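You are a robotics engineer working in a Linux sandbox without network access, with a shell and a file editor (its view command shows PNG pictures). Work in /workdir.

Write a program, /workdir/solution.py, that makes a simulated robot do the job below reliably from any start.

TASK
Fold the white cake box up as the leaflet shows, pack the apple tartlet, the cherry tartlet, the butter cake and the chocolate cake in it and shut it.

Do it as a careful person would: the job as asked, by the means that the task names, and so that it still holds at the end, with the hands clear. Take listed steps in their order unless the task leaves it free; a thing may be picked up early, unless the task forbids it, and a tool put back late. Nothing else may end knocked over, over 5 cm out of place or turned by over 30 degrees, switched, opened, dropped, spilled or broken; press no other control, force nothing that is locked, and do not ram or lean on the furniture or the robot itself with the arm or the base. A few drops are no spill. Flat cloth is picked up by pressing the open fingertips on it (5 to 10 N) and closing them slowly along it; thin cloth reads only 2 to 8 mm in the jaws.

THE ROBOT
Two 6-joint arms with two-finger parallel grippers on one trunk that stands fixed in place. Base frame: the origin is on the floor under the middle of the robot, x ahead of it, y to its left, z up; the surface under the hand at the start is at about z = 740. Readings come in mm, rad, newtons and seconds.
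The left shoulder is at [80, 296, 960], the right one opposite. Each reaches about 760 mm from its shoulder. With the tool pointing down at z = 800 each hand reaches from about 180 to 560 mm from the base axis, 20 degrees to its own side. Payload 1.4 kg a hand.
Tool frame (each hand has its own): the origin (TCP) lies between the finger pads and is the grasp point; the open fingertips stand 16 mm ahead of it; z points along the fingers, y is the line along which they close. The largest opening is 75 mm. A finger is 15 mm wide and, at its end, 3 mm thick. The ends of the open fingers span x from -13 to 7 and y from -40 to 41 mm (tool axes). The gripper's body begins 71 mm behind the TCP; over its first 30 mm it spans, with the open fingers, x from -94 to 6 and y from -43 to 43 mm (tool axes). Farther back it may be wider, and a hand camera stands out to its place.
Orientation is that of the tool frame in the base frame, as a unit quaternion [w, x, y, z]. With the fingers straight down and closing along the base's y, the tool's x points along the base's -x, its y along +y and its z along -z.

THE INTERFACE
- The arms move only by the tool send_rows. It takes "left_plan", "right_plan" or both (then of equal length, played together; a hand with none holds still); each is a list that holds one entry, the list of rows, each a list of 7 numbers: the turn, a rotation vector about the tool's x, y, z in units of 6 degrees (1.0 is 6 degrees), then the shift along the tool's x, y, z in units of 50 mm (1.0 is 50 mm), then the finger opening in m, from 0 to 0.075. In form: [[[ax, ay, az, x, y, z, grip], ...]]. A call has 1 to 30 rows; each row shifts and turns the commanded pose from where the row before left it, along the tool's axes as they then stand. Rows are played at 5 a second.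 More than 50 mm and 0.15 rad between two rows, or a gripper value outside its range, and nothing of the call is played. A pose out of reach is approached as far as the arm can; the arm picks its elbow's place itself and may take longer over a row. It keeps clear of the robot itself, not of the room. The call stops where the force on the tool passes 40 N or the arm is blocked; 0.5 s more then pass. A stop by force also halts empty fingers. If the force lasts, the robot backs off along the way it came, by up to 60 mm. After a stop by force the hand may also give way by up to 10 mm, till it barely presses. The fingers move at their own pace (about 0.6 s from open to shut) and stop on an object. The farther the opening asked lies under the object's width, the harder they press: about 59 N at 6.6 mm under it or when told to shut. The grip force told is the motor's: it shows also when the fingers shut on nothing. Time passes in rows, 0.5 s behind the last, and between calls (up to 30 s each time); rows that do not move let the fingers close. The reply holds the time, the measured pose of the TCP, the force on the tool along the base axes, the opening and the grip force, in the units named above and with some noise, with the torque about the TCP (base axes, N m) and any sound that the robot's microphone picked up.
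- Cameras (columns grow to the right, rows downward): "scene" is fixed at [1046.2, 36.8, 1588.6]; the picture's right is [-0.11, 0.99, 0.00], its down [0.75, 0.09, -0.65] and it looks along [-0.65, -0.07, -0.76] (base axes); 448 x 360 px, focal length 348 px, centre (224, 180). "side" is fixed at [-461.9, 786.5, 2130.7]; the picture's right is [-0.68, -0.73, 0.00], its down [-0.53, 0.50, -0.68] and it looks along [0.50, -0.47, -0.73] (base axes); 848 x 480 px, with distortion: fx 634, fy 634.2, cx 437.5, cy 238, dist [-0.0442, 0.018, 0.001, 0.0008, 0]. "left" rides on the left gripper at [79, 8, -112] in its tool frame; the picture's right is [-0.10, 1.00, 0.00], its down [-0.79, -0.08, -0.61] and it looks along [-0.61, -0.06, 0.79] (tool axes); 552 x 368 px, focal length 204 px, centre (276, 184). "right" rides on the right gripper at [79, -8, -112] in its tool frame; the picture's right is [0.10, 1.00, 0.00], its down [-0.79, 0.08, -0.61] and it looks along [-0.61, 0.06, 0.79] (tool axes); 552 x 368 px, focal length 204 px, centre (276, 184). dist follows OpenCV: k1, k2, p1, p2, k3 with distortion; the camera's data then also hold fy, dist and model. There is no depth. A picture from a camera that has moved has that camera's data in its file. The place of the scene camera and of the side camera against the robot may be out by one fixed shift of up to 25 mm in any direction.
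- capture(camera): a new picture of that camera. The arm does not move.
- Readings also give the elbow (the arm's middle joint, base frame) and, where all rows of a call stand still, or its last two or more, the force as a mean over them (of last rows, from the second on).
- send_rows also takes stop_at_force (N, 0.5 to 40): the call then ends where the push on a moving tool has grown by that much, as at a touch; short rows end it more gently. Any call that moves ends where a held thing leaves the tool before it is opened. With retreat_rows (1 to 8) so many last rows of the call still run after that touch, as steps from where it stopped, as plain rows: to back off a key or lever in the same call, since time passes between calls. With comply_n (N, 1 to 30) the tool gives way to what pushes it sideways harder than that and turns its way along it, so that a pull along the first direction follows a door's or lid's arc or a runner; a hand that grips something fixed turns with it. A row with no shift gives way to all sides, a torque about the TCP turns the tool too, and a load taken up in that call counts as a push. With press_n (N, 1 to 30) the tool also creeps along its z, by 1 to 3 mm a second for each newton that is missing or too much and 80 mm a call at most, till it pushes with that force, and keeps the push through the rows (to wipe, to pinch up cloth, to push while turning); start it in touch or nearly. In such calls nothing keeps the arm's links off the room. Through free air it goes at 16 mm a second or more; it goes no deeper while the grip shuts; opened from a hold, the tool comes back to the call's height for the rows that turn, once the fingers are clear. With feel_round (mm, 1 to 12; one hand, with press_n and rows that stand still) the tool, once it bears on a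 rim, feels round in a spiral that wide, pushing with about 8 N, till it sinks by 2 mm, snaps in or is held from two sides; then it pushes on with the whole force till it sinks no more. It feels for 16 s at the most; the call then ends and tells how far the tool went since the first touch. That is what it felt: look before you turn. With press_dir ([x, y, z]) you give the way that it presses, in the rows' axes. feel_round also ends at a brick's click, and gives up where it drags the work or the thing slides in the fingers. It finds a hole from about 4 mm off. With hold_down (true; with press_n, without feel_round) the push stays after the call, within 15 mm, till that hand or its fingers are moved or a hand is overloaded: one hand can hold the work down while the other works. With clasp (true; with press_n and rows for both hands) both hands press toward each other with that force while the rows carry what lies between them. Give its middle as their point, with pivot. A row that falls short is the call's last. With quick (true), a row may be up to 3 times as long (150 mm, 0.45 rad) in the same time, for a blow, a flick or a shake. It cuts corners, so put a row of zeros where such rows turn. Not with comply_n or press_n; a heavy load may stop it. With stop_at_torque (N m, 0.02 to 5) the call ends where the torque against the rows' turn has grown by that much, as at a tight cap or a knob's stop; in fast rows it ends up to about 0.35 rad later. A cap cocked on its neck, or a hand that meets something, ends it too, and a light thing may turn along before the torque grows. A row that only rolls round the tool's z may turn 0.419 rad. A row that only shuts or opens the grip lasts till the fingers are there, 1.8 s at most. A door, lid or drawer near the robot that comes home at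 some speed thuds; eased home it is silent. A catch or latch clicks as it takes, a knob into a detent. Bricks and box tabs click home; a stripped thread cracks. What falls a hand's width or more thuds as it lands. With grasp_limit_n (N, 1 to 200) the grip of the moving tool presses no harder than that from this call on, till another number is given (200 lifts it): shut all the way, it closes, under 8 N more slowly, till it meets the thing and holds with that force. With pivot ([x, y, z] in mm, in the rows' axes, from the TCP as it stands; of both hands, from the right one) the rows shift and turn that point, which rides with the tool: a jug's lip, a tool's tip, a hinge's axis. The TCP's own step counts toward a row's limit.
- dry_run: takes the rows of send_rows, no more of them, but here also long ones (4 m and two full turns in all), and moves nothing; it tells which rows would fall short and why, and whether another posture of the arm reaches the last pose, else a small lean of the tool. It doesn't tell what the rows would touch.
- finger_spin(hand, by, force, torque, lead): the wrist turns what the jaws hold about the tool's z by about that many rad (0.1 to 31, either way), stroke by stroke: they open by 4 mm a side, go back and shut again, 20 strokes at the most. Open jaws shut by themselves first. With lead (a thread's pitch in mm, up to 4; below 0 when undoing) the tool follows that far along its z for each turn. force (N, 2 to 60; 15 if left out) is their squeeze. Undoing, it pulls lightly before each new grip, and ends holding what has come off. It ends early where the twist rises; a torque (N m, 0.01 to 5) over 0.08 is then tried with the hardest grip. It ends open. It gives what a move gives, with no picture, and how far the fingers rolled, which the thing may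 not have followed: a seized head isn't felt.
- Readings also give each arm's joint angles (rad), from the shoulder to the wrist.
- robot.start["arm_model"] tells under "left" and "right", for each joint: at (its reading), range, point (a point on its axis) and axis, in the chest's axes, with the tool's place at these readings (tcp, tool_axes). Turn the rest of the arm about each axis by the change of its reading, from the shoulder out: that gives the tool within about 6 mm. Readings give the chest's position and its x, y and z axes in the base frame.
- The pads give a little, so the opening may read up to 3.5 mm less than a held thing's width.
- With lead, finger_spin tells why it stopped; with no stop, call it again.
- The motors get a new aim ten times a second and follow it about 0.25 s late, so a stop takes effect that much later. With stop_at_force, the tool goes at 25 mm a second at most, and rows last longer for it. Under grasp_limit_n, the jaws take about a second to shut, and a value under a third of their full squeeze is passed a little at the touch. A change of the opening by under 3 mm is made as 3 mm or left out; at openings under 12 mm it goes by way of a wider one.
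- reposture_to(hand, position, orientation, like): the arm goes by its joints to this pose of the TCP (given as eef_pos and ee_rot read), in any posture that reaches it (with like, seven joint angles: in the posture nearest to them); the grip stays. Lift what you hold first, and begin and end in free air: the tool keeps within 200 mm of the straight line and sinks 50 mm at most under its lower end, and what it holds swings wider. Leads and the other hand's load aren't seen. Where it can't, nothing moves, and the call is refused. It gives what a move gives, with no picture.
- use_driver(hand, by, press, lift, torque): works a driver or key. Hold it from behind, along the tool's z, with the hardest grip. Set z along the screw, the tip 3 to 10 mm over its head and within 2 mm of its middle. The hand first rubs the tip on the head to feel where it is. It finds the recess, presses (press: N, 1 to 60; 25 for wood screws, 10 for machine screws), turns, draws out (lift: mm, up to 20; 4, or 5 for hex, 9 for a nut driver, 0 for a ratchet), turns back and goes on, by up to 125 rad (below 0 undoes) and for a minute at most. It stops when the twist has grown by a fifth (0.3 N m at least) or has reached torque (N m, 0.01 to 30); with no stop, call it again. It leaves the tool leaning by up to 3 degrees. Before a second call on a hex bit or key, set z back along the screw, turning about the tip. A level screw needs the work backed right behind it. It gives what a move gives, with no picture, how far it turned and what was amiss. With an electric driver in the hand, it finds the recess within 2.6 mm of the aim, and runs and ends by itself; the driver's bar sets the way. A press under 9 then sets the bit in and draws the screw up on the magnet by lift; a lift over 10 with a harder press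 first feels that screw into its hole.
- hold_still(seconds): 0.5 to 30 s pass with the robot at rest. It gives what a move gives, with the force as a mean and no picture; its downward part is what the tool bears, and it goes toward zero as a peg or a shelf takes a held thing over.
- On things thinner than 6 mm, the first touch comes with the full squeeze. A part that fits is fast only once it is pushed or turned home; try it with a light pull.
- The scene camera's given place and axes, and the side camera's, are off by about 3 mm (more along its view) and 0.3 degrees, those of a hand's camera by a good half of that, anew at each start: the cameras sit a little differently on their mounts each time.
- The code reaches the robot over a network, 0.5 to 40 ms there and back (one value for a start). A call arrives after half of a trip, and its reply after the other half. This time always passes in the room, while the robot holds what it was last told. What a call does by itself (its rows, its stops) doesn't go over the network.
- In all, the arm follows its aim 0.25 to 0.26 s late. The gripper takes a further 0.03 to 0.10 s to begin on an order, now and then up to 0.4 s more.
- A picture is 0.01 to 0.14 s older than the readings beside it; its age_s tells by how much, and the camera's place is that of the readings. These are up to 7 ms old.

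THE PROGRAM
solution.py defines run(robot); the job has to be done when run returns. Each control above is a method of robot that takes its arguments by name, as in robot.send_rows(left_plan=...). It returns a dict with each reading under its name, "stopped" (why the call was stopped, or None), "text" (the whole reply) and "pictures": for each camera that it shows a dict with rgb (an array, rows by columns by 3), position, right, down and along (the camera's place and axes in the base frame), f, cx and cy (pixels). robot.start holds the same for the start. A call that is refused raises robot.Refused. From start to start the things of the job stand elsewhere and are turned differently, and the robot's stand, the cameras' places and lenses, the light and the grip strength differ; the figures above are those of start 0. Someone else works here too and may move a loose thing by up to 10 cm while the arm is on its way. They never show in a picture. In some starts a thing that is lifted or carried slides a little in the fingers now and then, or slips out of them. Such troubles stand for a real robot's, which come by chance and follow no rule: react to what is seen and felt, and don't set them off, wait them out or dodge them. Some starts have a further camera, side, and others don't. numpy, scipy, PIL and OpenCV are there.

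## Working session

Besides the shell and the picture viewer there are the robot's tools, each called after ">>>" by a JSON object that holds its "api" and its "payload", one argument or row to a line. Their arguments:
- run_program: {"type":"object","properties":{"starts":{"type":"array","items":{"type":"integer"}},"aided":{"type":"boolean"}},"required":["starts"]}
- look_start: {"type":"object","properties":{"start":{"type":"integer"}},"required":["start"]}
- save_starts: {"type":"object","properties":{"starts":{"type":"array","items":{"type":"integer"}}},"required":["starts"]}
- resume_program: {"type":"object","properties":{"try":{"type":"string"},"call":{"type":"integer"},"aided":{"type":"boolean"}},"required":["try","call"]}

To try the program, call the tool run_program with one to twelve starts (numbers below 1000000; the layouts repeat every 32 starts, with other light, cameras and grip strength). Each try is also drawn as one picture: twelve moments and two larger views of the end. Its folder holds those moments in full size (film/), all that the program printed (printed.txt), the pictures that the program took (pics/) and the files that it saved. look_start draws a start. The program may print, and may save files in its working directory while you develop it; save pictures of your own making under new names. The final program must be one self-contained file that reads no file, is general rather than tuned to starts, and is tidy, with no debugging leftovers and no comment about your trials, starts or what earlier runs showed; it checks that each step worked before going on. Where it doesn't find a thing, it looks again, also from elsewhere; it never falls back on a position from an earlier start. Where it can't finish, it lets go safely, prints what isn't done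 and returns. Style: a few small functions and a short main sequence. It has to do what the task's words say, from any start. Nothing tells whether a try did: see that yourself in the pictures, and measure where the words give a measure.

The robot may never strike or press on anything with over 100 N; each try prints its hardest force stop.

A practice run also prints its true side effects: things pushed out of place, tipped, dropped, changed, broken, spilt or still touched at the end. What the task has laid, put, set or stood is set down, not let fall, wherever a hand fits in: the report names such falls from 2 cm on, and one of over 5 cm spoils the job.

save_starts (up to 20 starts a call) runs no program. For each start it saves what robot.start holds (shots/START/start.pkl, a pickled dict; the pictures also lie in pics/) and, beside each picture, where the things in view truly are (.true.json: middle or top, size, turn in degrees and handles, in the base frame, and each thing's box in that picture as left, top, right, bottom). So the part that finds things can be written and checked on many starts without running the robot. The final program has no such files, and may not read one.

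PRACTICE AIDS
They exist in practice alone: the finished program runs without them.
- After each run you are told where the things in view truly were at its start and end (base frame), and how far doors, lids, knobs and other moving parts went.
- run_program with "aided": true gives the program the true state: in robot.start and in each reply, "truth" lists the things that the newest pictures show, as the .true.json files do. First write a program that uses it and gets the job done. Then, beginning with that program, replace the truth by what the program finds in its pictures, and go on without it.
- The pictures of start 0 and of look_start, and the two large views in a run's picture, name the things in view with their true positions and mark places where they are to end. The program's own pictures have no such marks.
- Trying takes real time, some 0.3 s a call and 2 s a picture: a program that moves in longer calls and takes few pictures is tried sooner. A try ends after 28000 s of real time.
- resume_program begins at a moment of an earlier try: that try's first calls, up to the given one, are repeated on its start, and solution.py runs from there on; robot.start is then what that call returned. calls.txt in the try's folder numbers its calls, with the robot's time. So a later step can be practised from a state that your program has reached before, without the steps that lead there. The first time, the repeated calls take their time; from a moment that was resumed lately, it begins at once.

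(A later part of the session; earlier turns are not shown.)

```bash
cd /workdir && wc -l src/*.py dev/*.py tools/* && cat src/a_geo.py src/b_box.py
```

```text
   108 src/a_geo.py
    62 src/b_box.py
   142 src/c_arm.py
    96 src/d_vis.py
    70 src/dbg.py
   157 src/e_rig.py
   266 src/f_ops.py
    62 dev/base.py
   125 dev/core.py
    41 dev/dbg.py
    14 dev/e1.py
    27 dev/e2.py
    21 dev/e3.py
    27 dev/e4.py
    14 dev/e5.py
    26 dev/e6.py
    27 dev/e7.py
    30 dev/e8.py
     8 dev/f1.py
    18 dev/f2.py
    19 dev/f3.py
    17 dev/f4.py
    13 dev/f5.py
     7 dev/f6.py
   311 dev/f_ops_old1.py
    11 dev/g1.py
     8 dev/g2.py
     5 dev/g3.py
    20 dev/g4.py
     6 dev/g5.py
    31 dev/kin.py
    90 dev/rig.py
   125 dev/vis.py
   121 dev/vis2.py
     3 tools/L
    22 tools/an1.py
     9 tools/an2.py
    33 tools/an3.py
    43 tools/an4.py
    53 tools/an5.py
    12 tools/an6.py
     2 tools/b.sh
     2 tools/b2.sh
    17 tools/beam.py
    33 tools/dry.py
    21 tools/geom.py
    19 tools/m.py
    20 tools/map1.py
    33 tools/map2.py
    12 tools/ortho.py
    27 tools/plan1.py
    21 tools/reach.py
    14 tools/summ.py
    14 tools/top.py
    23 tools/util.py
  2558 total
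import itertools

import cv2
import numpy as np

# Lengths are in mm, angles in degrees (joints: rad), forces in N. Poses are 4 x 4 matrices.
TABLE = 740.0
X, Y, Z = EYE = np.eye(3)
DOWN = np.diag([-1.0, 1, -1])
TIP = np.array([1.0, 0, 16])


class Trouble(Exception):
    """A step did not work out."""


def rot(v):
    return cv2.Rodrigues(np.asarray(v, float))[0]


def rotvec(R):
    return cv2.Rodrigues(np.ascontiguousarray(R))[0].ravel()


def turn(axis, degrees):
    return rot(np.radians(degrees) * np.asarray(axis, float))


def pose(p, R=EYE):
    T = np.eye(4)
    T[:3, :3], T[:3, 3] = R, p
    return T


def on_table(x, y, yaw=0):
    return pose([x, y, TABLE], turn(Z, yaw))


def swing(point, axis, degrees):
    """The motion that turns about an axis through a point."""
    R = turn(axis, degrees)
    return pose((EYE - R) @ point, R)


def inv(T):
    return pose(-T[:3, :3].T @ T[:3, 3], T[:3, :3].T)


def apply(T, points):
    return np.asarray(points) @ T[:3, :3].T + T[:3, 3]


def nudge(T, v):
    return T @ pose(v[:3], rot(np.radians(v[3:6])))


def gap(A, B):
    """The nudge that takes pose A to pose B."""
    D = inv(A) @ B
    return np.r_[D[:3, 3], np.degrees(rotvec(D[:3, :3]))]


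def line(A, B, step=15.0, angle=5.0):
    d = gap(A, B)
    n = int(max(np.linalg.norm(d[:3]) / step, np.linalg.norm(d[3:]) / angle)) + 1
    return [nudge(A, d * (k + 1) / n) for k in range(n)]


def square(M):
    u, _, vt = np.linalg.svd(np.array(M, float))
    return u @ vt


def unit(v):
    return np.asarray(v, float) / np.linalg.norm(v)


def wrap(degrees):
    return (degrees + 180) % 360 - 180


def tool_at(place, R, tip=TIP):
    """The tool's pose with orientation R and its point tip at the place given."""
    return pose(np.asarray(place, float) - R @ tip, R)


def backed(T, by):
    return T @ pose([0, 0, -by])


def block(T, low, high):
    """An obstacle: the cuboid between two corners in the frame T."""
    low, high = np.array(low, float), np.array(high, float)
    return np.c_[inv(T @ pose((low + high) / 2))[:3], (high - low) / 2]


def room(balls, blocks):
    """Least distance between balls (x, y, z, radius) and blocks."""
    blocks = np.reshape(blocks, (-1, 3, 5))
    d = np.abs(blocks[:, :, :3] @ balls[:, :3].T + blocks[:, :, 3:4]) - blocks[:, :, 4:]
    return (np.linalg.norm(np.maximum(d, 0), axis=1) + np.minimum(d.max(1), 0) - balls[:, 3]).min(initial=1e3)


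def apart(a, b):
    """Least distance between two sets of balls."""
    return (np.linalg.norm(a[:, None, :3] - b[:, :3], axis=2) - a[:, 3:] - b[:, 3]).min()


# The blank in its own frame: origin under the middle of the floor, x to the right side, y to the lid.
def mirrored(half):
    return half + [(-x, y) for x, y in half[::-1]]


def blank():
    """Each panel's parent, a point and the axis of its crease, and its outline."""
    panels = {
        'floor': (None, None, None, mirrored([(86.5, -74), (86.5, 74)])),
        'front': ('floor', -74 * Y, -X, mirrored([(86.5, -121), (86.5, -74)])),
        'top': ('front', -121 * Y, -X, mirrored([(83.5, -128), (83.5, -121)])),
        'inner': ('top', -128 * Y, -X, mirrored([(30, -171.5), (31, -174.5), (64, -174.5), (65, -171.5), (81.3, -171.5), (83.7, -128)])),
        'back': ('floor', 74 * Y, X, mirrored([(86.5, 74), (86.5, 120.7)])),
        'lid': ('back', 120.7 * Y, X, mirrored([(83, 120.7), (83, 259)])),
        'flap': ('lid', 259 * Y, X, mirrored([(77.5, 259), (66, 297.5)])),
    }
    for hand, s in SIGN.items():
        side = hand + ' side'
        for name, parent, point, axis, outline in (
            (side, 'floor', s * 86.5 * X, -s * Y, [(86.5, -70.7), (134, -70.7), (134, 70.7), (86.5, 70.7)]),
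            (hand + ' front ear', side, -70.7 * Y, -X, [(88.5, -129.5), (122, -129.5), (132, -111), (132, -70.7), (88.5, -70.7)]),
            (hand + ' back ear', side, 70.7 * Y, X, [(89, 70.7), (132, 70.7), (132, 105), (122, 124), (89, 124)]),
            (hand + ' wing', 'lid', s * 82 * X, -s * Y, [(82, 124.5), (98, 133.5), (111, 150), (121.5, 170), (121.5, 237), (82, 252)]),
        ):
            panels[name] = parent, point, axis, [(s * x, y) for x, y in outline][::s]
    return panels


SIGN = {'right': 1, 'left': -1}
OPPOSITE = {'right': 'left', 'left': 'right'}
PANELS = blank()
SLOTS = [[(s * 47.5 + a, -67 + b) for a, b in ((-18.3, -2.2), (-18.3, 2.2), (18.3, 2.2), (18.3, -2.2))] for s in (1, -1)]
SKIN = 1.5
MOVES = 'dx', 'dy', 'lift', 'spin', 'roll', 'pitch'


def panel_poses(box, state):
    """A state holds the creases' angles, and how the floor is moved from its place: dx, dy, lift, spin, roll (right end up), pitch (back end up)."""
    dx, dy, lift, spin, roll, pitch = (state.get(key, 0) for key in MOVES)
    poses = {'floor': box @ pose([dx, dy, lift + SKIN], turn(Z, spin)) @ swing(-86.5 * np.sign(roll) * X, -Y, roll) @ swing(-74 * np.sign(pitch) * Y, X, pitch)}
    for name, (parent, point, axis, _) in PANELS.items():
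        if parent:
            poses[name] = poses[parent] @ swing(point, axis, state.get(name, 0))
    return poses


def sweep(*stops, step=5.0):
    """The states on the way through the stops; each stop names only what changes."""
    states = [stops[0]]
    for stop in stops[1:]:
        last = states[-1]
        change = {key: stop[key] - last.get(key, 0) for key in stop}
        n = int(max(abs(by) / (3 if key in MOVES[:3] else 1) for key, by in change.items()) / step) + 1
        states += [{**last, **{key: stop[key] - by * (n - 1 - k) / n for key, by in change.items()}} for k in range(n)]
    return states


def panel_blocks(box, angles):
    return {name: block(T, [*np.min(PANELS[name][3], 0), -SKIN], [*np.max(PANELS[name][3], 0), SKIN])
            for name, T in panel_poses(box, angles).items()}
```

```bash
cd /workdir && cat src/c_arm.py src/e_rig.py
```

```text
def finger_balls():
    balls = []
    for h, thick in ((1, 2.2), (8, 3.7), (16, 5.4), (25, 7.3), (35, 9.5), (47, 15), (60, 23), (72, 28)):
        for x in np.linspace(6 - thick / 2, min(-4 - h, 30 - 1.6 * h) + thick / 2, 2 + h // 14):
            balls += [(x, s * thick / 2, 16 - h, thick / 2) for s in (1, -1)]
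    return np.array(balls)


FINGERS = finger_balls()
HAND = np.array([(79, 0, -112, 24), (42, 0, -115, 12), (12, 0, -115, 12), (-44, -38, -125, 27), (-44, 38, -125, 27), (-44, 0, -140, 34)]
                + [(x, y, -82, 17) for x in (-78, -44, -10) for y in (-28, 0, 28)], float)
STAND = [block(np.eye(4), (-90, -430, 790), (165, 430, 851)), block(np.eye(4), (-120, -80, 0), (60, 80, 1600))]


class Arm:
    """One arm: its kinematics, how far it truly is from its readings, and the rows that steer it."""

    # The unknown errors: joint offsets, sag per N m, play of the wrist, gain of two joints, base pose,
    # camera mount, and what is left over at a single picture.
    SPREAD = np.r_[1, 1.5, 1.5, 2.5, 2.5, 4, 0.07, 0.1, 0.3, 0.4, 0.3, 1.0, 0.5, 4, 4, 4, 0.6, 1, 0.3, np.repeat([1.7, 0.2, 0.9, 0.2], 3)]
    TYPICAL = np.r_[np.zeros(6), 0.03, 0.05, 0.5, 0.5, 0.25, np.zeros(20)]
    STIFFNESS = np.array([80, 80, 80, 10, 10, 10])
    MASS = np.array([0, 1.5, 1.0, 0.47, 0.37, 0.55])
    FRICTION = np.radians([0.18, 0.7, 0.5, 0.33, 0.38, 0.42])
    DROOP = np.radians([0, 0.3, -0.3, 0, 0, 0])

    def __init__(self, start, name):
        model = start['arm_model'][name]
        self.name = name
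        self.used = [i for i, a in enumerate(model['axis']) if np.any(a)]
        chest = pose(start['chest position'], square(start['chest axes']).T)
        self.at, self.range, point, axis = (np.array(model[k], float)[self.used] for k in ('at', 'range', 'point', 'axis'))
        self.point, self.axis = apply(chest, point), np.array([chest[:3, :3] @ unit(a) for a in axis])
        self.point[4] = self.point[5] + self.axis[5] * (self.axis[5] @ (self.point[4] - self.point[5]))
        self.tool = chest @ pose(model['tcp'], square(model['tool_axes']).T)
        self.errors = self.TYPICAL.copy()
        self.hear(start)
        self.rebase()
        self.grip = self.width

    def chain(self, q):
        """The tool's pose as it is read, and the joints' places and axes."""
        R, p, points, axes = EYE, np.zeros(3), np.zeros((6, 3)), np.zeros((6, 3))
        for i in range(6):
            points[i], axes[i] = R @ self.point[i] + p, R @ self.axis[i]
            R = R @ rot(self.axis[i] * (q[i] - self.at[i]))
            p = points[i] - R @ self.point[i]
        return pose(p, R) @ self.tool, points, axes

    def solve(self, T):
        """The joint angles for a pose, not checked against their ranges."""
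        across, bend, roll = self.axis[[1, 4, 5]]
        out = np.cross(across, Z)
        flat = lambda v: complex(v @ out, v[2])
        M = T @ inv(self.tool)
        wrist = apply(M, self.point[4]) - self.point[0]
        yaw = np.angle(complex(wrist @ out, wrist @ across))
        R = rot(-yaw * Z) @ M[:3, :3]
        tilt = np.arccos(np.clip(R @ roll @ across, -1, 1)) - np.arccos(roll @ across)
        tilt *= -np.sign(np.cross(bend, roll) @ across)
        pitch = np.angle(flat(rot(tilt * bend) @ roll) / flat(R @ roll))
        rest = rot(-tilt * bend) @ rot(-pitch * across) @ R
        spin = np.arctan2(np.cross(bend, rest @ bend) @ roll, bend @ rest @ bend)
        shoulder, upper, fore, last = (flat(v) for v in np.diff(self.point[:5], axis=0))
        reach = flat(rot(-yaw * Z) @ wrist) - shoulder - last * np.exp(-1j * pitch)
        elbow = np.arccos(np.clip((abs(reach) ** 2 - abs(upper) ** 2 - abs(fore) ** 2) / (2 * abs(upper * fore)), -1, 1))
        fold = elbow + np.angle(fore / upper)
        lift = np.angle((upper + fore * np.exp(-1j * fold)) / reach)
        return np.radians(wrap(np.degrees(self.at + [yaw * self.axis[0, 2], lift, fold, pitch - lift - fold, tilt, spin])))

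    def slack(self, q):
        """Degrees left to the nearest joint limit or to a stretched elbow."""
        return np.degrees(min((q - self.range[:, 0]).min(), (self.range[:, 1] - q).min(), q[2] - 0.45))

    def bend(self, q, x):
        """How far the joints truly are from their readings q, given the errors x."""
        T, points, axes = self.chain(q)
        middles = np.r_[(points[:-1] + points[1:]) / 2, [apply(T, [-40, 0, -100])]]
        arms = np.cumsum((self.MASS[:, None] * middles)[::-1], 0)[::-1] - np.cumsum(self.MASS[::-1])[::-1, None] * points
        load = 9.81e-3 * (arms[:, 0] * axes[:, 1] - arms[:, 1] * axes[:, 0])
        d = x[:6].copy()
        d[1:5] += x[6:10] * load[1:5]
        d[3] += x[10] * np.tanh(load[3] / 0.05)
        d[[0, 4]] += x[11:13] * (q[[0, 4]] - [0.5, 1.57])
        return np.radians(d)

    def base(self, x):
        return nudge(pose(self.point[0]), x[13:19]) @ pose(-self.point[0])

    def true(self, q=None, x=None):
        """Where the tool truly is at the readings q."""
        q, x = self.q if q is None else q, self.errors if x is None else x
        return nudge(self.base(x) @ self.chain(q + self.bend(q, x))[0], x[25:31])

    def joints(self, T):
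        """The readings at which the tool truly is at T."""
        x = self.errors
        real = self.solve(inv(self.base(x)) @ T @ inv(nudge(np.eye(4), x[25:31])))
        return real - self.bend(real, x)

    def balls(self, q, width, T=None):
        """The fingers, and the rest of the arm, as balls."""
        T, points = self.true(q) if T is None else T, self.chain(q)[1]
        fingers = FINGERS[:, :3] + np.sign(FINGERS[:, 1:2]) * Y * width / 2
        links = np.r_[points[4:5], np.linspace(points[3], points[2], 6), np.linspace(points[2], points[1], 6)[1:]]
        return (np.c_[apply(T, fingers), FINGERS[:, 3]],
                np.r_[np.c_[apply(T, HAND[:, :3]), HAND[:, 3]], np.c_[links, np.full(len(links), 40)]])

    def hear(self, reply):
        w, *v = reply[self.name + '_ee_rot']
        self.read = pose(reply[self.name + '_eef_pos'], rot(2 * np.arctan2(np.linalg.norm(v), w) * unit(v)))
        self.q = (np.array(reply[self.name + '_joint angles'])[self.used] + self.solve(self.read)) / 2
        self.width, self.force = reply[self.name + '_width'], np.array(reply[self.name + '_force'])

    def rebase(self):
        self.sent, self.aim, self.lead = self.read, self.q, np.zeros(6)

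    def settle(self):
        """In free air: if the joints are not where they were sent, work out again what the robot was last told."""
        if np.any(np.abs(self.q - self.aim) > 2 * self.FRICTION + 0.006):
            self.sent = self.chain(self.q + self.lead * self.FRICTION - self.DROOP)[0]
            return False
        return True

    def lag(self, way):
        """The push along a direction that the tips lack to reach their aim."""
        T, points, axes = self.chain(self.q)
        levers = np.cross(axes, apply(T, TIP) - points) @ way
        return levers @ (self.aim - self.q) / (levers ** 2 @ (1e-3 / self.STIFFNESS))

    def row(self, q, grip, push):
        """The row that takes the joints to q. It leads them by what friction holds back and by what makes the tips push as asked."""
        T, points, axes = self.chain(q)
        give = np.cross(axes, apply(T, TIP) - points) @ push / 1000 / self.STIFFNESS
        self.lead = np.clip(self.lead + (q - self.aim) / 0.006, -1, 1)
        self.aim, self.grip = q, grip
        d = gap(self.sent, self.chain(np.clip(q + self.lead * self.FRICTION - self.DROOP + give, *self.range.T))[0])
        d /= max(1, np.linalg.norm(d[:3]) / 49, np.linalg.norm(d[3:]) / 8.5)
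        self.sent = nudge(self.sent, d)
        return [*map(float, d[3:] / 6), *map(float, d[:3] / 50), float(np.clip(grip, 0, 75) / 1000)]


NO_PUSH = np.zeros(3)
TOP = block(np.eye(4), (100, -2000, 600), (2000, 2000, TABLE))
AMPLE = 20.0


class Rig:
    """Both arms, what is known of the box and of the things round it, and moves that keep clear of them."""

    def __init__(self, robot):
        self.robot = robot
        self.arms = [Arm(robot.start, name) for name in SIGN]
        self.place, self.angles, self.things = np.zeros(3), {}, {}
        self.cover = np.diag(np.r_[10, 10, 3, Arm.SPREAD, Arm.SPREAD] ** 2)
        self.holder = None
        self.random = np.random.default_rng(0)

    @property
    def box(self):
        return on_table(*self.place)

    def other(self, arm):
        return self.arms[arm is self.arms[0]]

    def scene(self, without=(), box=None, **angles):
        """The box's panels as blocks, with some creases at other angles."""
        blocks = panel_blocks(self.box if box is None else box, {**self.angles, **angles})
        return np.array(list(blocks.values())), np.array([b for name, b in blocks.items() if name not in without])

    def margin(self, arm, q, width, scene, others, T=None):
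        """How freely the arm stands at q, in mm; below 0 it cannot stand there."""
        slack = 2.5 * arm.slack(q)
        if slack < 0:
            return slack - 50
        fingers, body = arm.balls(q, width, T)
        things = [*STAND, *self.things.values()]
        return min(slack, room(body, [TOP, *things, *scene[0]]) - 5, room(fingers, things) - 3, 4 * room(fingers, scene[1]),
                   4 * (min(fingers[:, 2] - fingers[:, 3]) - TABLE + 7), apart(body[:len(HAND)], body[len(HAND) + 3:]) + 10,
                   min(apart(fingers[::3], others) - 12, apart(body, others) - 25) if len(others) else AMPLE)

    def body(self, arm, qs=None, width=None):
        balls = [arm.balls(q, arm.grip if width is None else width) for q in ([arm.aim] if qs is None else qs)]
        return np.vstack([np.r_[fingers[::3], body] for fingers, body in balls])

    def ranked(self, options, others=(), keep=1, first=None):
        """The best of the options (arm, cost, [(pose, opening, scene)], details), with their scores."""
        best = []
        for option in sorted(options, key=lambda o: o[1]):
            arm, cost, stations = option[:3]
            bar, least = best[-1][0] if len(best) == keep else -np.inf, AMPLE
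            for k in range(-1, len(stations) - 1):
                T, width, scene = stations[k]
                if least - cost <= bar or least < 0:
                    break
                least = min(least, self.margin(arm, arm.joints(T), width, scene, others if first is None or 0 <= k < first else (), T))
            if least >= 0 and least - cost > bar:
                best = sorted(best + [(least - cost, option)], key=lambda b: -b[0])[:keep]
        return best

    def play(self, arm, steps, **options):
        """Run through the steps (joint angles, opening, push); tell whether all were played."""
        for first in range(0, len(steps), 30):
            rows = [arm.row(*step) for step in steps[first:first + 30]]
            self.reply = self.robot.send_rows(**{arm.name + '_plan': [rows]}, **options)
            for each in self.arms:
                each.hear(self.reply)
            short = [self.reply[key] for key in self.reply if 'out of reach' in key]
            if self.reply['stopped'] or short:
                log('STOP', arm.name, self.reply['stopped'], short)
                arm.rebase()
                return False
        return True

    def move(self, arm, poses, grip=None, push=NO_PUSH, **options):
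        pushes = np.broadcast_to(push, (len(poses), 3))
        grips = np.broadcast_to(arm.grip if grip is None else grip, len(poses))
        return self.play(arm, list(zip(map(arm.joints, poses), grips, pushes)), **options)

    def go(self, arm, T, grip=None, push=NO_PUSH, step=15.0, **options):
        return self.move(arm, line(arm.true(arm.aim), T, step), grip, push, **options)

    def route(self, arm, goal, width):
        """Joint angles along a free way to the goal: straight if possible, else by way of higher places."""
        scene, others = self.scene(), self.body(self.other(arm))
        margin = lambda q: self.margin(arm, q, width, scene, others)
        ends = [(arm.true(q)[:3, 3], q, margin(q)) for q in (arm.aim, goal)]

        def leg(a, b):
            n = int(max(np.abs(b - a).max() / 0.12, np.abs(b - a)[:5].sum() / 0.16, np.abs(b - a)[:3].sum() / 0.075)) + 1
            return np.linspace(a, b, n + 1)[1:]

        def free(q):
            at = arm.true(q)[:3, 3]
            return margin(q) >= min(35, *(min(m, 15) - 2 + 0.2 * np.linalg.norm(at - p) for p, _, m in ends), 2.5 * arm.slack(q) - 0.1,
                                    *(apart(b[:len(HAND)], b[len(HAND) + 3:]) + 9 for b in [arm.balls(q, width)[1]]))

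        def via(q, reach):
            T = pose(self.random.normal([-0.2 * reach, 0, reach], reach / 3)) @ arm.true(q)
            return arm.joints(nudge(T, np.r_[0, 0, 0, self.random.normal(0, reach / 8, 3)]))

        for attempt in range(150):
            a, b = (via(q, self.random.uniform(40, 90 + 3 * attempt)) for q in (arm.aim, goal))
            stops = [arm.aim, *([], [b], [a], [a, b])[min(attempt, 3)], goal]
            if min(map(arm.slack, stops[1:-1]), default=9) < 3:
                continue
            legs = [leg(*pair) for pair in zip(stops, stops[1:])]
            if all(free(q) for qs in legs for q in qs):
                return [q for qs in legs for q in (*qs, qs[-1])]
        raise Trouble(f'no free way for the {arm.name} arm')

    def travel(self, arm, T, grip=None):
        grip = arm.grip if grip is None else grip
        if not self.play(arm, [(q, grip, NO_PUSH) for q in self.route(arm, arm.joints(T), grip)]):
            raise Trouble(f'the {arm.name} arm was stopped on its way')
        if not arm.settle():
            log('RESYNC', arm.name, np.degrees(arm.q - arm.aim))
            self.play(arm, [(arm.aim, grip, NO_PUSH)] * 2)

    def park(self, arm):
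        self.travel(arm, tool_at([270, -300 * SIGN[arm.name], TABLE + 190], DOWN))

    def snap(self, camera):
        reply = self.robot.capture(camera=camera)
        self.truth = reply.get('truth')
        return reply['pictures'][camera]

    def look(self, arm, moved=(0.5, 0.2), free={}, reaches=(12, 8, 5, 3, 3)):
        pic = self.snap(arm.name)
        n = len(Arm.SPREAD)
        own = np.arange(n) + 3 + n * self.arms.index(arm)
        arm.errors[25:] = 0
        self.cover[own[25:]] = self.cover[:, own[25:]] = 0
        self.cover[own[25:], own[25:]] = Arm.SPREAD[25:] ** 2
        self.cover[:3, :3] += np.diag(np.square([moved[0], moved[0], moved[1]]))
        mount = inv(arm.read) @ camera_pose(pic)

        def camera(x):
            return inv(on_table(*x[:3])) @ nudge(arm.true(x=x[own]) @ mount, x[own[19:25]])

        x = np.r_[self.place, self.arms[0].errors, self.arms[1].errors]
        C = camera(x)
        J = np.zeros((6, len(x)))
        for i in (0, 1, 2, *own):
            J[:, i] = gap(C, camera(x + 0.01 * (np.arange(len(x)) == i))) / 0.01
        S = J @ self.cover @ J.T
        fit = fit_outline(pic, C, S, self.angles, free, reaches)
        record(self, pic, C, S, free, fit)
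        if fit is None or fit['good'] < max(30, 0.6 * fit['seen'], 0.15 * fit['all']):
            return None
        K = self.cover @ J.T @ np.linalg.inv(S)
        new = x + K @ fit['x'][:6]
        new += K @ gap(camera(new), nudge(C, fit['x']))
        self.cover -= K @ (S - fit['cover'][:6, :6]) @ K.T
        self.place, self.arms[0].errors, self.arms[1].errors = new[:3], new[3:3 + n], new[3 + n:]
        self.angles = fit['angles']
        return fit
```

```bash
cd /workdir && cat src/f_ops.py
```

```text
STRADDLE = 34.0
SPOTS = {'side': [(110, -35), (110, 0), (110, 35)], 'ear': [(112, 102), (109, 115)], 'wing': [(97, 195), (97, 220)],
         'flap': [(-40, 274), (0, 274), (40, 274)], 'inner': [(-50, -146), (0, -146), (50, -146)]}


def facing(normal, along, lean, flip):
    """A tool orientation that closes along normal and points along the other direction, leaned round normal."""
    y = flip * unit(normal)
    z = turn(unit(normal), lean) @ unit(along - y * (y @ along))
    return np.c_[np.cross(y, z), y, z]


FLOOR = list(itertools.product((-62, 0, 62), (-45, 0, 48)))


def presses(rig, arm, scenes, spots):
    """Ways for the shut fingers to hold the box down at one of the spots."""
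    for (x, y), lean, way, yaw in itertools.product(spots, (0, 20, 35), (-45, 0, 45), (-60, 0, 60)):
        if lean or not way:
            spot = apply(rig.box, [x, y, 3])
            home = unit((arm.point[0] - spot) * [1, 1, 0])
            R = turn(turn(Z, way) @ np.cross(Z, home), lean) @ turn(Z, yaw + np.degrees(np.arctan2(-home[1], -home[0]))) @ DOWN
            T = tool_at(spot + 5 * abs(R[2, 0]) * Z, R)
            yield arm, lean / 20, [(pose(45 * Z) @ T, 0, rig.scene())] + [(pose(6 * Z) @ T, 0, scene) for scene in scenes], inv(rig.box) @ T, (x, y)


def let_go(rig):
    arm, rig.holder = rig.holder, None
    if arm:
        rig.go(arm, arm.true(arm.aim))
        rig.go(arm, pose(45 * Z) @ arm.true(arm.aim))
    return arm


def choose(rig, options, what):
    """Pick the best option for one hand, and park the other."""
    best = rig.ranked(options)
    if not best:
        raise Trouble(f'no way to {what}')
    option = best[0][1]
    log('plan', what, option[0].name, best[0][0])
    let_go(rig)
    rig.park(rig.other(option[0]))
    return option


def choose_held(rig, options, what, spots=FLOOR, force=15):
    """Pick the best option for one hand that leaves room for the other to hold the floor down, and put that hand there."""
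    options = list(options)
    whole = lambda scene: (scene[0], scene[0])
    if rig.holder and rig.spot in spots:
        body = rig.body(rig.holder)
        for score, option in rig.ranked([o for o in options if o[0] is not rig.holder], body):
            if score + option[1] > 8 and score > rig.ranked(options)[0][0] - 8 and min(rig.margin(rig.holder, rig.holder.aim, 0, whole(s[2]), [], pose(6 * Z) @ rig.holder.true(rig.holder.aim)) for s in option[2]) > 5:
                log('plan (same hold)', what, option[0].name, score)
                return option
    best = 0, None, None
    for score, option in rig.ranked(options, keep=12):
        if score > best[0] + 1 or not best[1]:
            arm, cost, stations = option[:3]
            swept = rig.body(arm, [arm.joints(s[0]) for s in stations], stations[0][1])
            for other, hold in rig.ranked(presses(rig, rig.other(arm), [whole(s[2]) for s in stations[::2]], spots), swept):
                if not best[1] or min(score, other - cost) > best[0]:
                    best = min(score, other - cost), option, hold
    score, option, hold = best
    if not option:
        raise Trouble(f'no way to {what}')
    log('plan', what, option[0].name, score, 'hold', hold[4])
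    let_go(rig)
    rig.park(option[0])
    holder, G = hold[0], hold[3]
    rig.travel(holder, pose(45 * Z) @ rig.box @ G, 0)
    rig.look(holder)
    T = rig.box @ G
    down = [pose(up * Z) @ T for up in (35, 25, 16, 9, 4, 1)]
    for part in (1, 0.75, 0.55):
        if rig.move(holder, down + [T] * 7, push=np.outer([0] * 7 + [0.1, 0.25, 0.45, 0.65, 0.85, 1], -part * force * Z)):
            break
    rig.holder, rig.spot = holder, hold[4]
    return option


def viewing(rig, arm, target, distance, yaw):
    """Ways to look at a point from that far, with the hand turned by about yaw from the way to its base."""
    home = unit((arm.point[0] - target) * [1, 1, 0])
    sight, scene = turn(Y, -14) @ Z, rig.scene()
    for lean, more, extra in itertools.product(range(0, 51, 10), (0, -20, 20), (0, 50, 100)):
        R = turn(np.cross(Z, home), lean) @ turn(Z, yaw + more + np.degrees(np.arctan2(-home[1], -home[0]))) @ DOWN
        yield arm, lean / 5 + abs(more) / 10 + extra / 20, [(tool_at(target, R, HAND[0, :3] + (distance + extra) * sight), arm.grip, scene)]


def view(rig, arm, target, distance, yaw=0):
    body = rig.body(rig.other(arm))
    for _, (_, _, stations) in rig.ranked(viewing(rig, arm, target, distance, yaw), body):
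        rig.travel(arm, stations[0][0])
        return True
    return False


def calibrate(rig):
    for arm in rig.arms:
        rig.park(rig.other(arm))
        for distance, yaw in ((300, 0), (220, 55), (220, -55)):
            if view(rig, arm, rig.box[:3, 3], distance, yaw):
                rig.look(arm, reaches=(24, 16, 10, 6, 4, 3))


def tilted(rig, panel, by):
    """The state with the blank tipped up about a crease whose panel stays on the table."""
    s = np.sign(PANELS[panel][1][0])
    return {'roll': -s * by, panel: by}


def rubbing(rig, panel, edges, states, roll):
    """Ways for the inner face of one finger to take a point of a panel's edge along through the states."""
    width, out = 45, np.cross(Z, PANELS[panel][2])
    frames = [panel_poses(np.eye(4), {**rig.angles, **angles})[panel] for angles in states]
    picks = np.unique(np.linspace(0, len(states) - 1, 2 + len(states) // 15).astype(int))
    scenes = {k: rig.scene([panel, *PANELS][:1 if roll > 10 else None], **states[k]) for k in picks}
    finger = unit(Z + np.tan(np.radians(roll)) * out)
    along = np.array([F[:3, :3] @ out for F in frames])
    past = np.cross(finger, along) @ PANELS[panel][2]
    inward = -np.where(past[:, None] > 0, along, finger)
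    for arm, (cost, edge), lean, flip in itertools.product(rig.arms, enumerate(edges), (0, -15, 15, -30, 30, -42, 42), (1, -1)):
        R = facing(np.tan(np.radians(roll)) * Z - out, -Z, lean, flip)
        arc = np.array([apply(F, [*edge, -SKIN]) for F in frames])
        first = min((arc[0, 2] - 5 * abs(R[2, 0])) / finger[2], 12)
        overlap = np.interp(np.maximum.accumulate(past), (0, 0.4), (first, 12 - 5 * abs(R[2, 0])))
        path = [tool_at(p, R, TIP - flip * width / 2 * Y) for p in arc + overlap[:, None] * inward]
        stations = [(pose(14 * out + 30 * Z) @ path[0], 0), (pose(14 * out) @ path[0], 0)] + [(path[k], k) for k in scenes]
        yield arm, abs(lean) / 4 + cost, [(rig.box @ T, width, scenes[k]) for T, k in stations], path, out, along


def steer(rig, arm, rows):
    """Play rows of a pose and a push, both in the box's frame."""
    return rig.move(arm, [rig.box @ T for T, _ in rows], push=[rig.box[:3, :3] @ push for _, push in rows])


def engage(rig, option, press, free={}):
    """Bring the fingertip down beside the panel's edge, and against it."""
    arm, _, stations, path, out, _ = option
    rig.travel(arm, stations[0][0], stations[0][1])
    rig.look(arm, free=free)
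    steer(rig, arm, [(pose(off * out + up * Z) @ path[0], -inward * out - down * Z) for off, up, inward, down in (
        (13, 18, 0, 0), (12, 9, 0, 0), (12, 4, 0, 0), (12, 1, 0, 0), (11, 0, 0, 1.5), (7, 0, 1, 2), (3, 0, 1.5, 2),
        *((0, 0, part * press, 3) for part in (0.35, 0.55, 0.8, 1)))])
    peek(rig, 'edge', arm)


def pry(rig, panel, edges, spots):
    """Hold a panel down and tip the rest of the blank up by the opposite edge, so that the panel stays a little raised."""
    hand, kind = panel.split()
    s, tilts = SIGN[hand], np.r_[0:6:0.75, 6:43:2]
    options = rubbing(rig, f'{OPPOSITE[hand]} {kind}', [(-s * x, y) for x, y in edges], [tilted(rig, panel, by) for by in tilts], 8)
    option = choose_held(rig, options, 'pry up the ' + panel, [(s * x, y) for x, y in spots], 26)
    arm, _, _, path, out, along = option
    engage(rig, option, 7)
    pushes = 1.2 * np.cross(PANELS[panel][2], -along) - 7 * along
    steer(rig, arm, list(zip(path, pushes))); peek(rig, 'top', arm)
    down = path[:12:-1]
    steer(rig, arm, [(T, -press * out) for T, press in zip(down, np.linspace(6, 2, len(down)))]
          + [(pose(off * out - 2 * Z) @ path[12], NO_PUSH) for off in (0, 4, 10, 20, 35)])
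    let_go(rig)
    rig.angles[panel] = 9
    rig.look(arm, (2, 1), {panel: 5}); peek(rig, 'pried', arm)


def bend(rig, panel, edges, spots, top, force):
    """Push a raised panel over with a fingertip, well past upright, and let its crease set there."""
    s, axis = SIGN[panel.split()[0]], PANELS[panel][2]
    bends = np.r_[np.arange(rig.angles[panel], 40, 2.5), np.arange(top, max(40, rig.angles[panel]), -4)[::-1]]
    options = rubbing(rig, panel, [(s * x, y) for x, y in edges], [{panel: a} for a in bends], 25)
    option = choose_held(rig, options, 'bend the ' + panel, [(s * x, y) for x, y in spots], 26)
    arm, _, _, path, out, along = option
    engage(rig, option, 7)
    normal = np.cross(axis, along)
    ways = normal * np.interp(bends, (65, 90), (1, 1.33))[:, None] - along * np.interp(bends, (9, 65), (1.5, 0))[:, None]
    cuts = np.r_[0, np.searchsorted(bends, (60, 90, 120, 140)), len(bends)]
    for part in [*map(slice, cuts, cuts[1:]), slice(-1, None), slice(-1, None)]:
        steer(rig, arm, list(zip(path[part], force * ways[part])))
        lag = arm.lag(rig.box[:3, :3] @ normal[part][-1])
        force += 0.6 * lag
        log('  at', bends[part][-1], 'lag', lag, 'force', force)
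    peek(rig, 'bent', arm)
    rig.robot.hold_still(seconds=6)
    rest = KEEPS * top
    back = np.flatnonzero(bends > rest - 8)[::-2]
    steer(rig, arm, [(path[k], force * ways[k] * max(0, bends[k] - rest) / (top - rest)) for k in back]
          + [(pose(off * out + up * Z) @ path[back[-1]], NO_PUSH) for off, up in ((6, 4), (12, 15), (15, 30), (15, 45))])
    rig.angles[panel] = rest
    rig.look(arm, (2, 1), {panel: 8}); peek(rig, 'set', arm)


KEEPS = 0.59


def pinching(rig, panel, states, leans=range(-120, 121, 12), arms=None):
    """Ways to pinch a panel and follow it through the states. Shutting the fingers twists it to the first of them."""
    words, ahead = panel.split(), abs(states[0].get(panel, 0) - rig.angles.get(panel, 0))
    mirror = [SIGN.get(words[0], 1), -1 if 'front' in words else 1, 0]
    picks = [states[k] for k in np.unique(np.linspace(0, len(states) - 1, 6).astype(int))]
    frames = [(panel_poses(rig.box, state)[panel], rig.scene([panel], **state)) for state in picks]
    now, scene = panel_poses(rig.box, rig.angles)[panel], rig.scene([panel])
    square_on, width = np.cross(PANELS[panel][2], Z), STRADDLE + 0.5 * ahead
    for spot, lean, flip in itertools.product(SPOTS[words[-1]], leans, (1, -1)):
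        spot = np.r_[spot, 0] * mirror
        G = tool_at(spot, facing(Z, square_on, lean, flip))
        T = tool_at(apply(now, spot), (frames[0][0] @ G)[:3, :3])
        stations = [(backed(T, by), width, scene) for by in (45, 0)] + [(P @ G, 3, scene) for P, scene in frames]
        for arm in arms or rig.arms:
            yield arm, ahead / 8, stations, panel, G, states


def follow(rig, grasp, *stops, push=NO_PUSH):
    arm, _, _, panel, G, _ = grasp
    states = sweep(rig.angles, *stops)
    rig.move(arm, [panel_poses(rig.box, state)[panel] @ G for state in states], push=push)
    rig.angles = states[-1]


def pinch(rig, grasp, free):
    arm, _, stations, panel, G, states = grasp
    planned = panel_poses(rig.box, rig.angles)[panel]
    rig.travel(arm, *stations[0][:2])
    rig.look(arm, free=free)
    T = panel_poses(rig.box, rig.angles)[panel] @ inv(planned) @ stations[1][0]
    rig.angles[panel] = max(rig.angles.get(panel, 0), states[0].get(panel, 0))
    shut = line(T, panel_poses(rig.box, rig.angles)[panel] @ G, 6)
    rig.move(arm, line(arm.true(arm.aim), backed(T, 35)) + line(backed(T, 35), T, 8))
    rig.move(arm, shut + shut[-1:] * 3, np.r_[np.linspace(arm.grip, 14, len(shut)), 0, 0, 0])
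    peek(rig, 'pinched', arm)
    if arm.width < 1:
        raise Trouble(f'missed the {panel}')


def release(rig, arm, width=STRADDLE):
    T = arm.true(arm.aim)
    rig.move(arm, [T] * 2 + line(T, backed(T, 45)), width)


def crease(rig, grasp):
    """Bend the pinched panel as planned, let the crease set, ease it back and let go."""
    arm, _, _, panel, _, states = grasp
    top = states[-1][panel]
    follow(rig, grasp, {panel: top}); peek(rig, 'bent', arm)
    rig.robot.hold_still(seconds=6 if top > 140 else 2)
    follow(rig, grasp, {panel: max(KEEPS * top, states[0].get(panel, 0))})
    release(rig, arm, STRADDLE + max(0, rig.angles[panel] - KEEPS * top))
    rig.angles[panel] = KEEPS * top


def tuck(rig, ear):
    """Fold an ear in till it stays square to its side."""
    side = PANELS[ear][0]
    spots = [(x, y) for x, y in FLOOR if x * SIGN[ear.split()[0]] <= 0] + [(0, -100), (0, 100)]
    while rig.angles.get(ear, 0) < 88:
        now = rig.angles.get(ear, 0)
        options = [(arm, cost + (top < 150) * 20 + abs(156 - top) / 2, *rest)
                   for top in (156, 151, 135, 120, 105) if KEEPS * top > now + 8 or top > 150
                   for ahead in (0, 20, 40)
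                   for arm, cost, *rest in pinching(rig, ear, sweep({**rig.angles, side: min(rig.angles[side], 86), ear: now + ahead}, {ear: top}),
                                                    [a + b for a in (-90, 90) for b in (0, -10, 10, -20, 20, -30, 30)])]
        grasp = choose_held(rig, options, 'fold the ' + ear, spots, 14)
        log('plan   top', grasp[5][0][ear], grasp[5][-1][ear])
        pinch(rig, grasp, {ear: 10, side: 2})
        crease(rig, grasp); peek(rig, 'folded', grasp[0])
```

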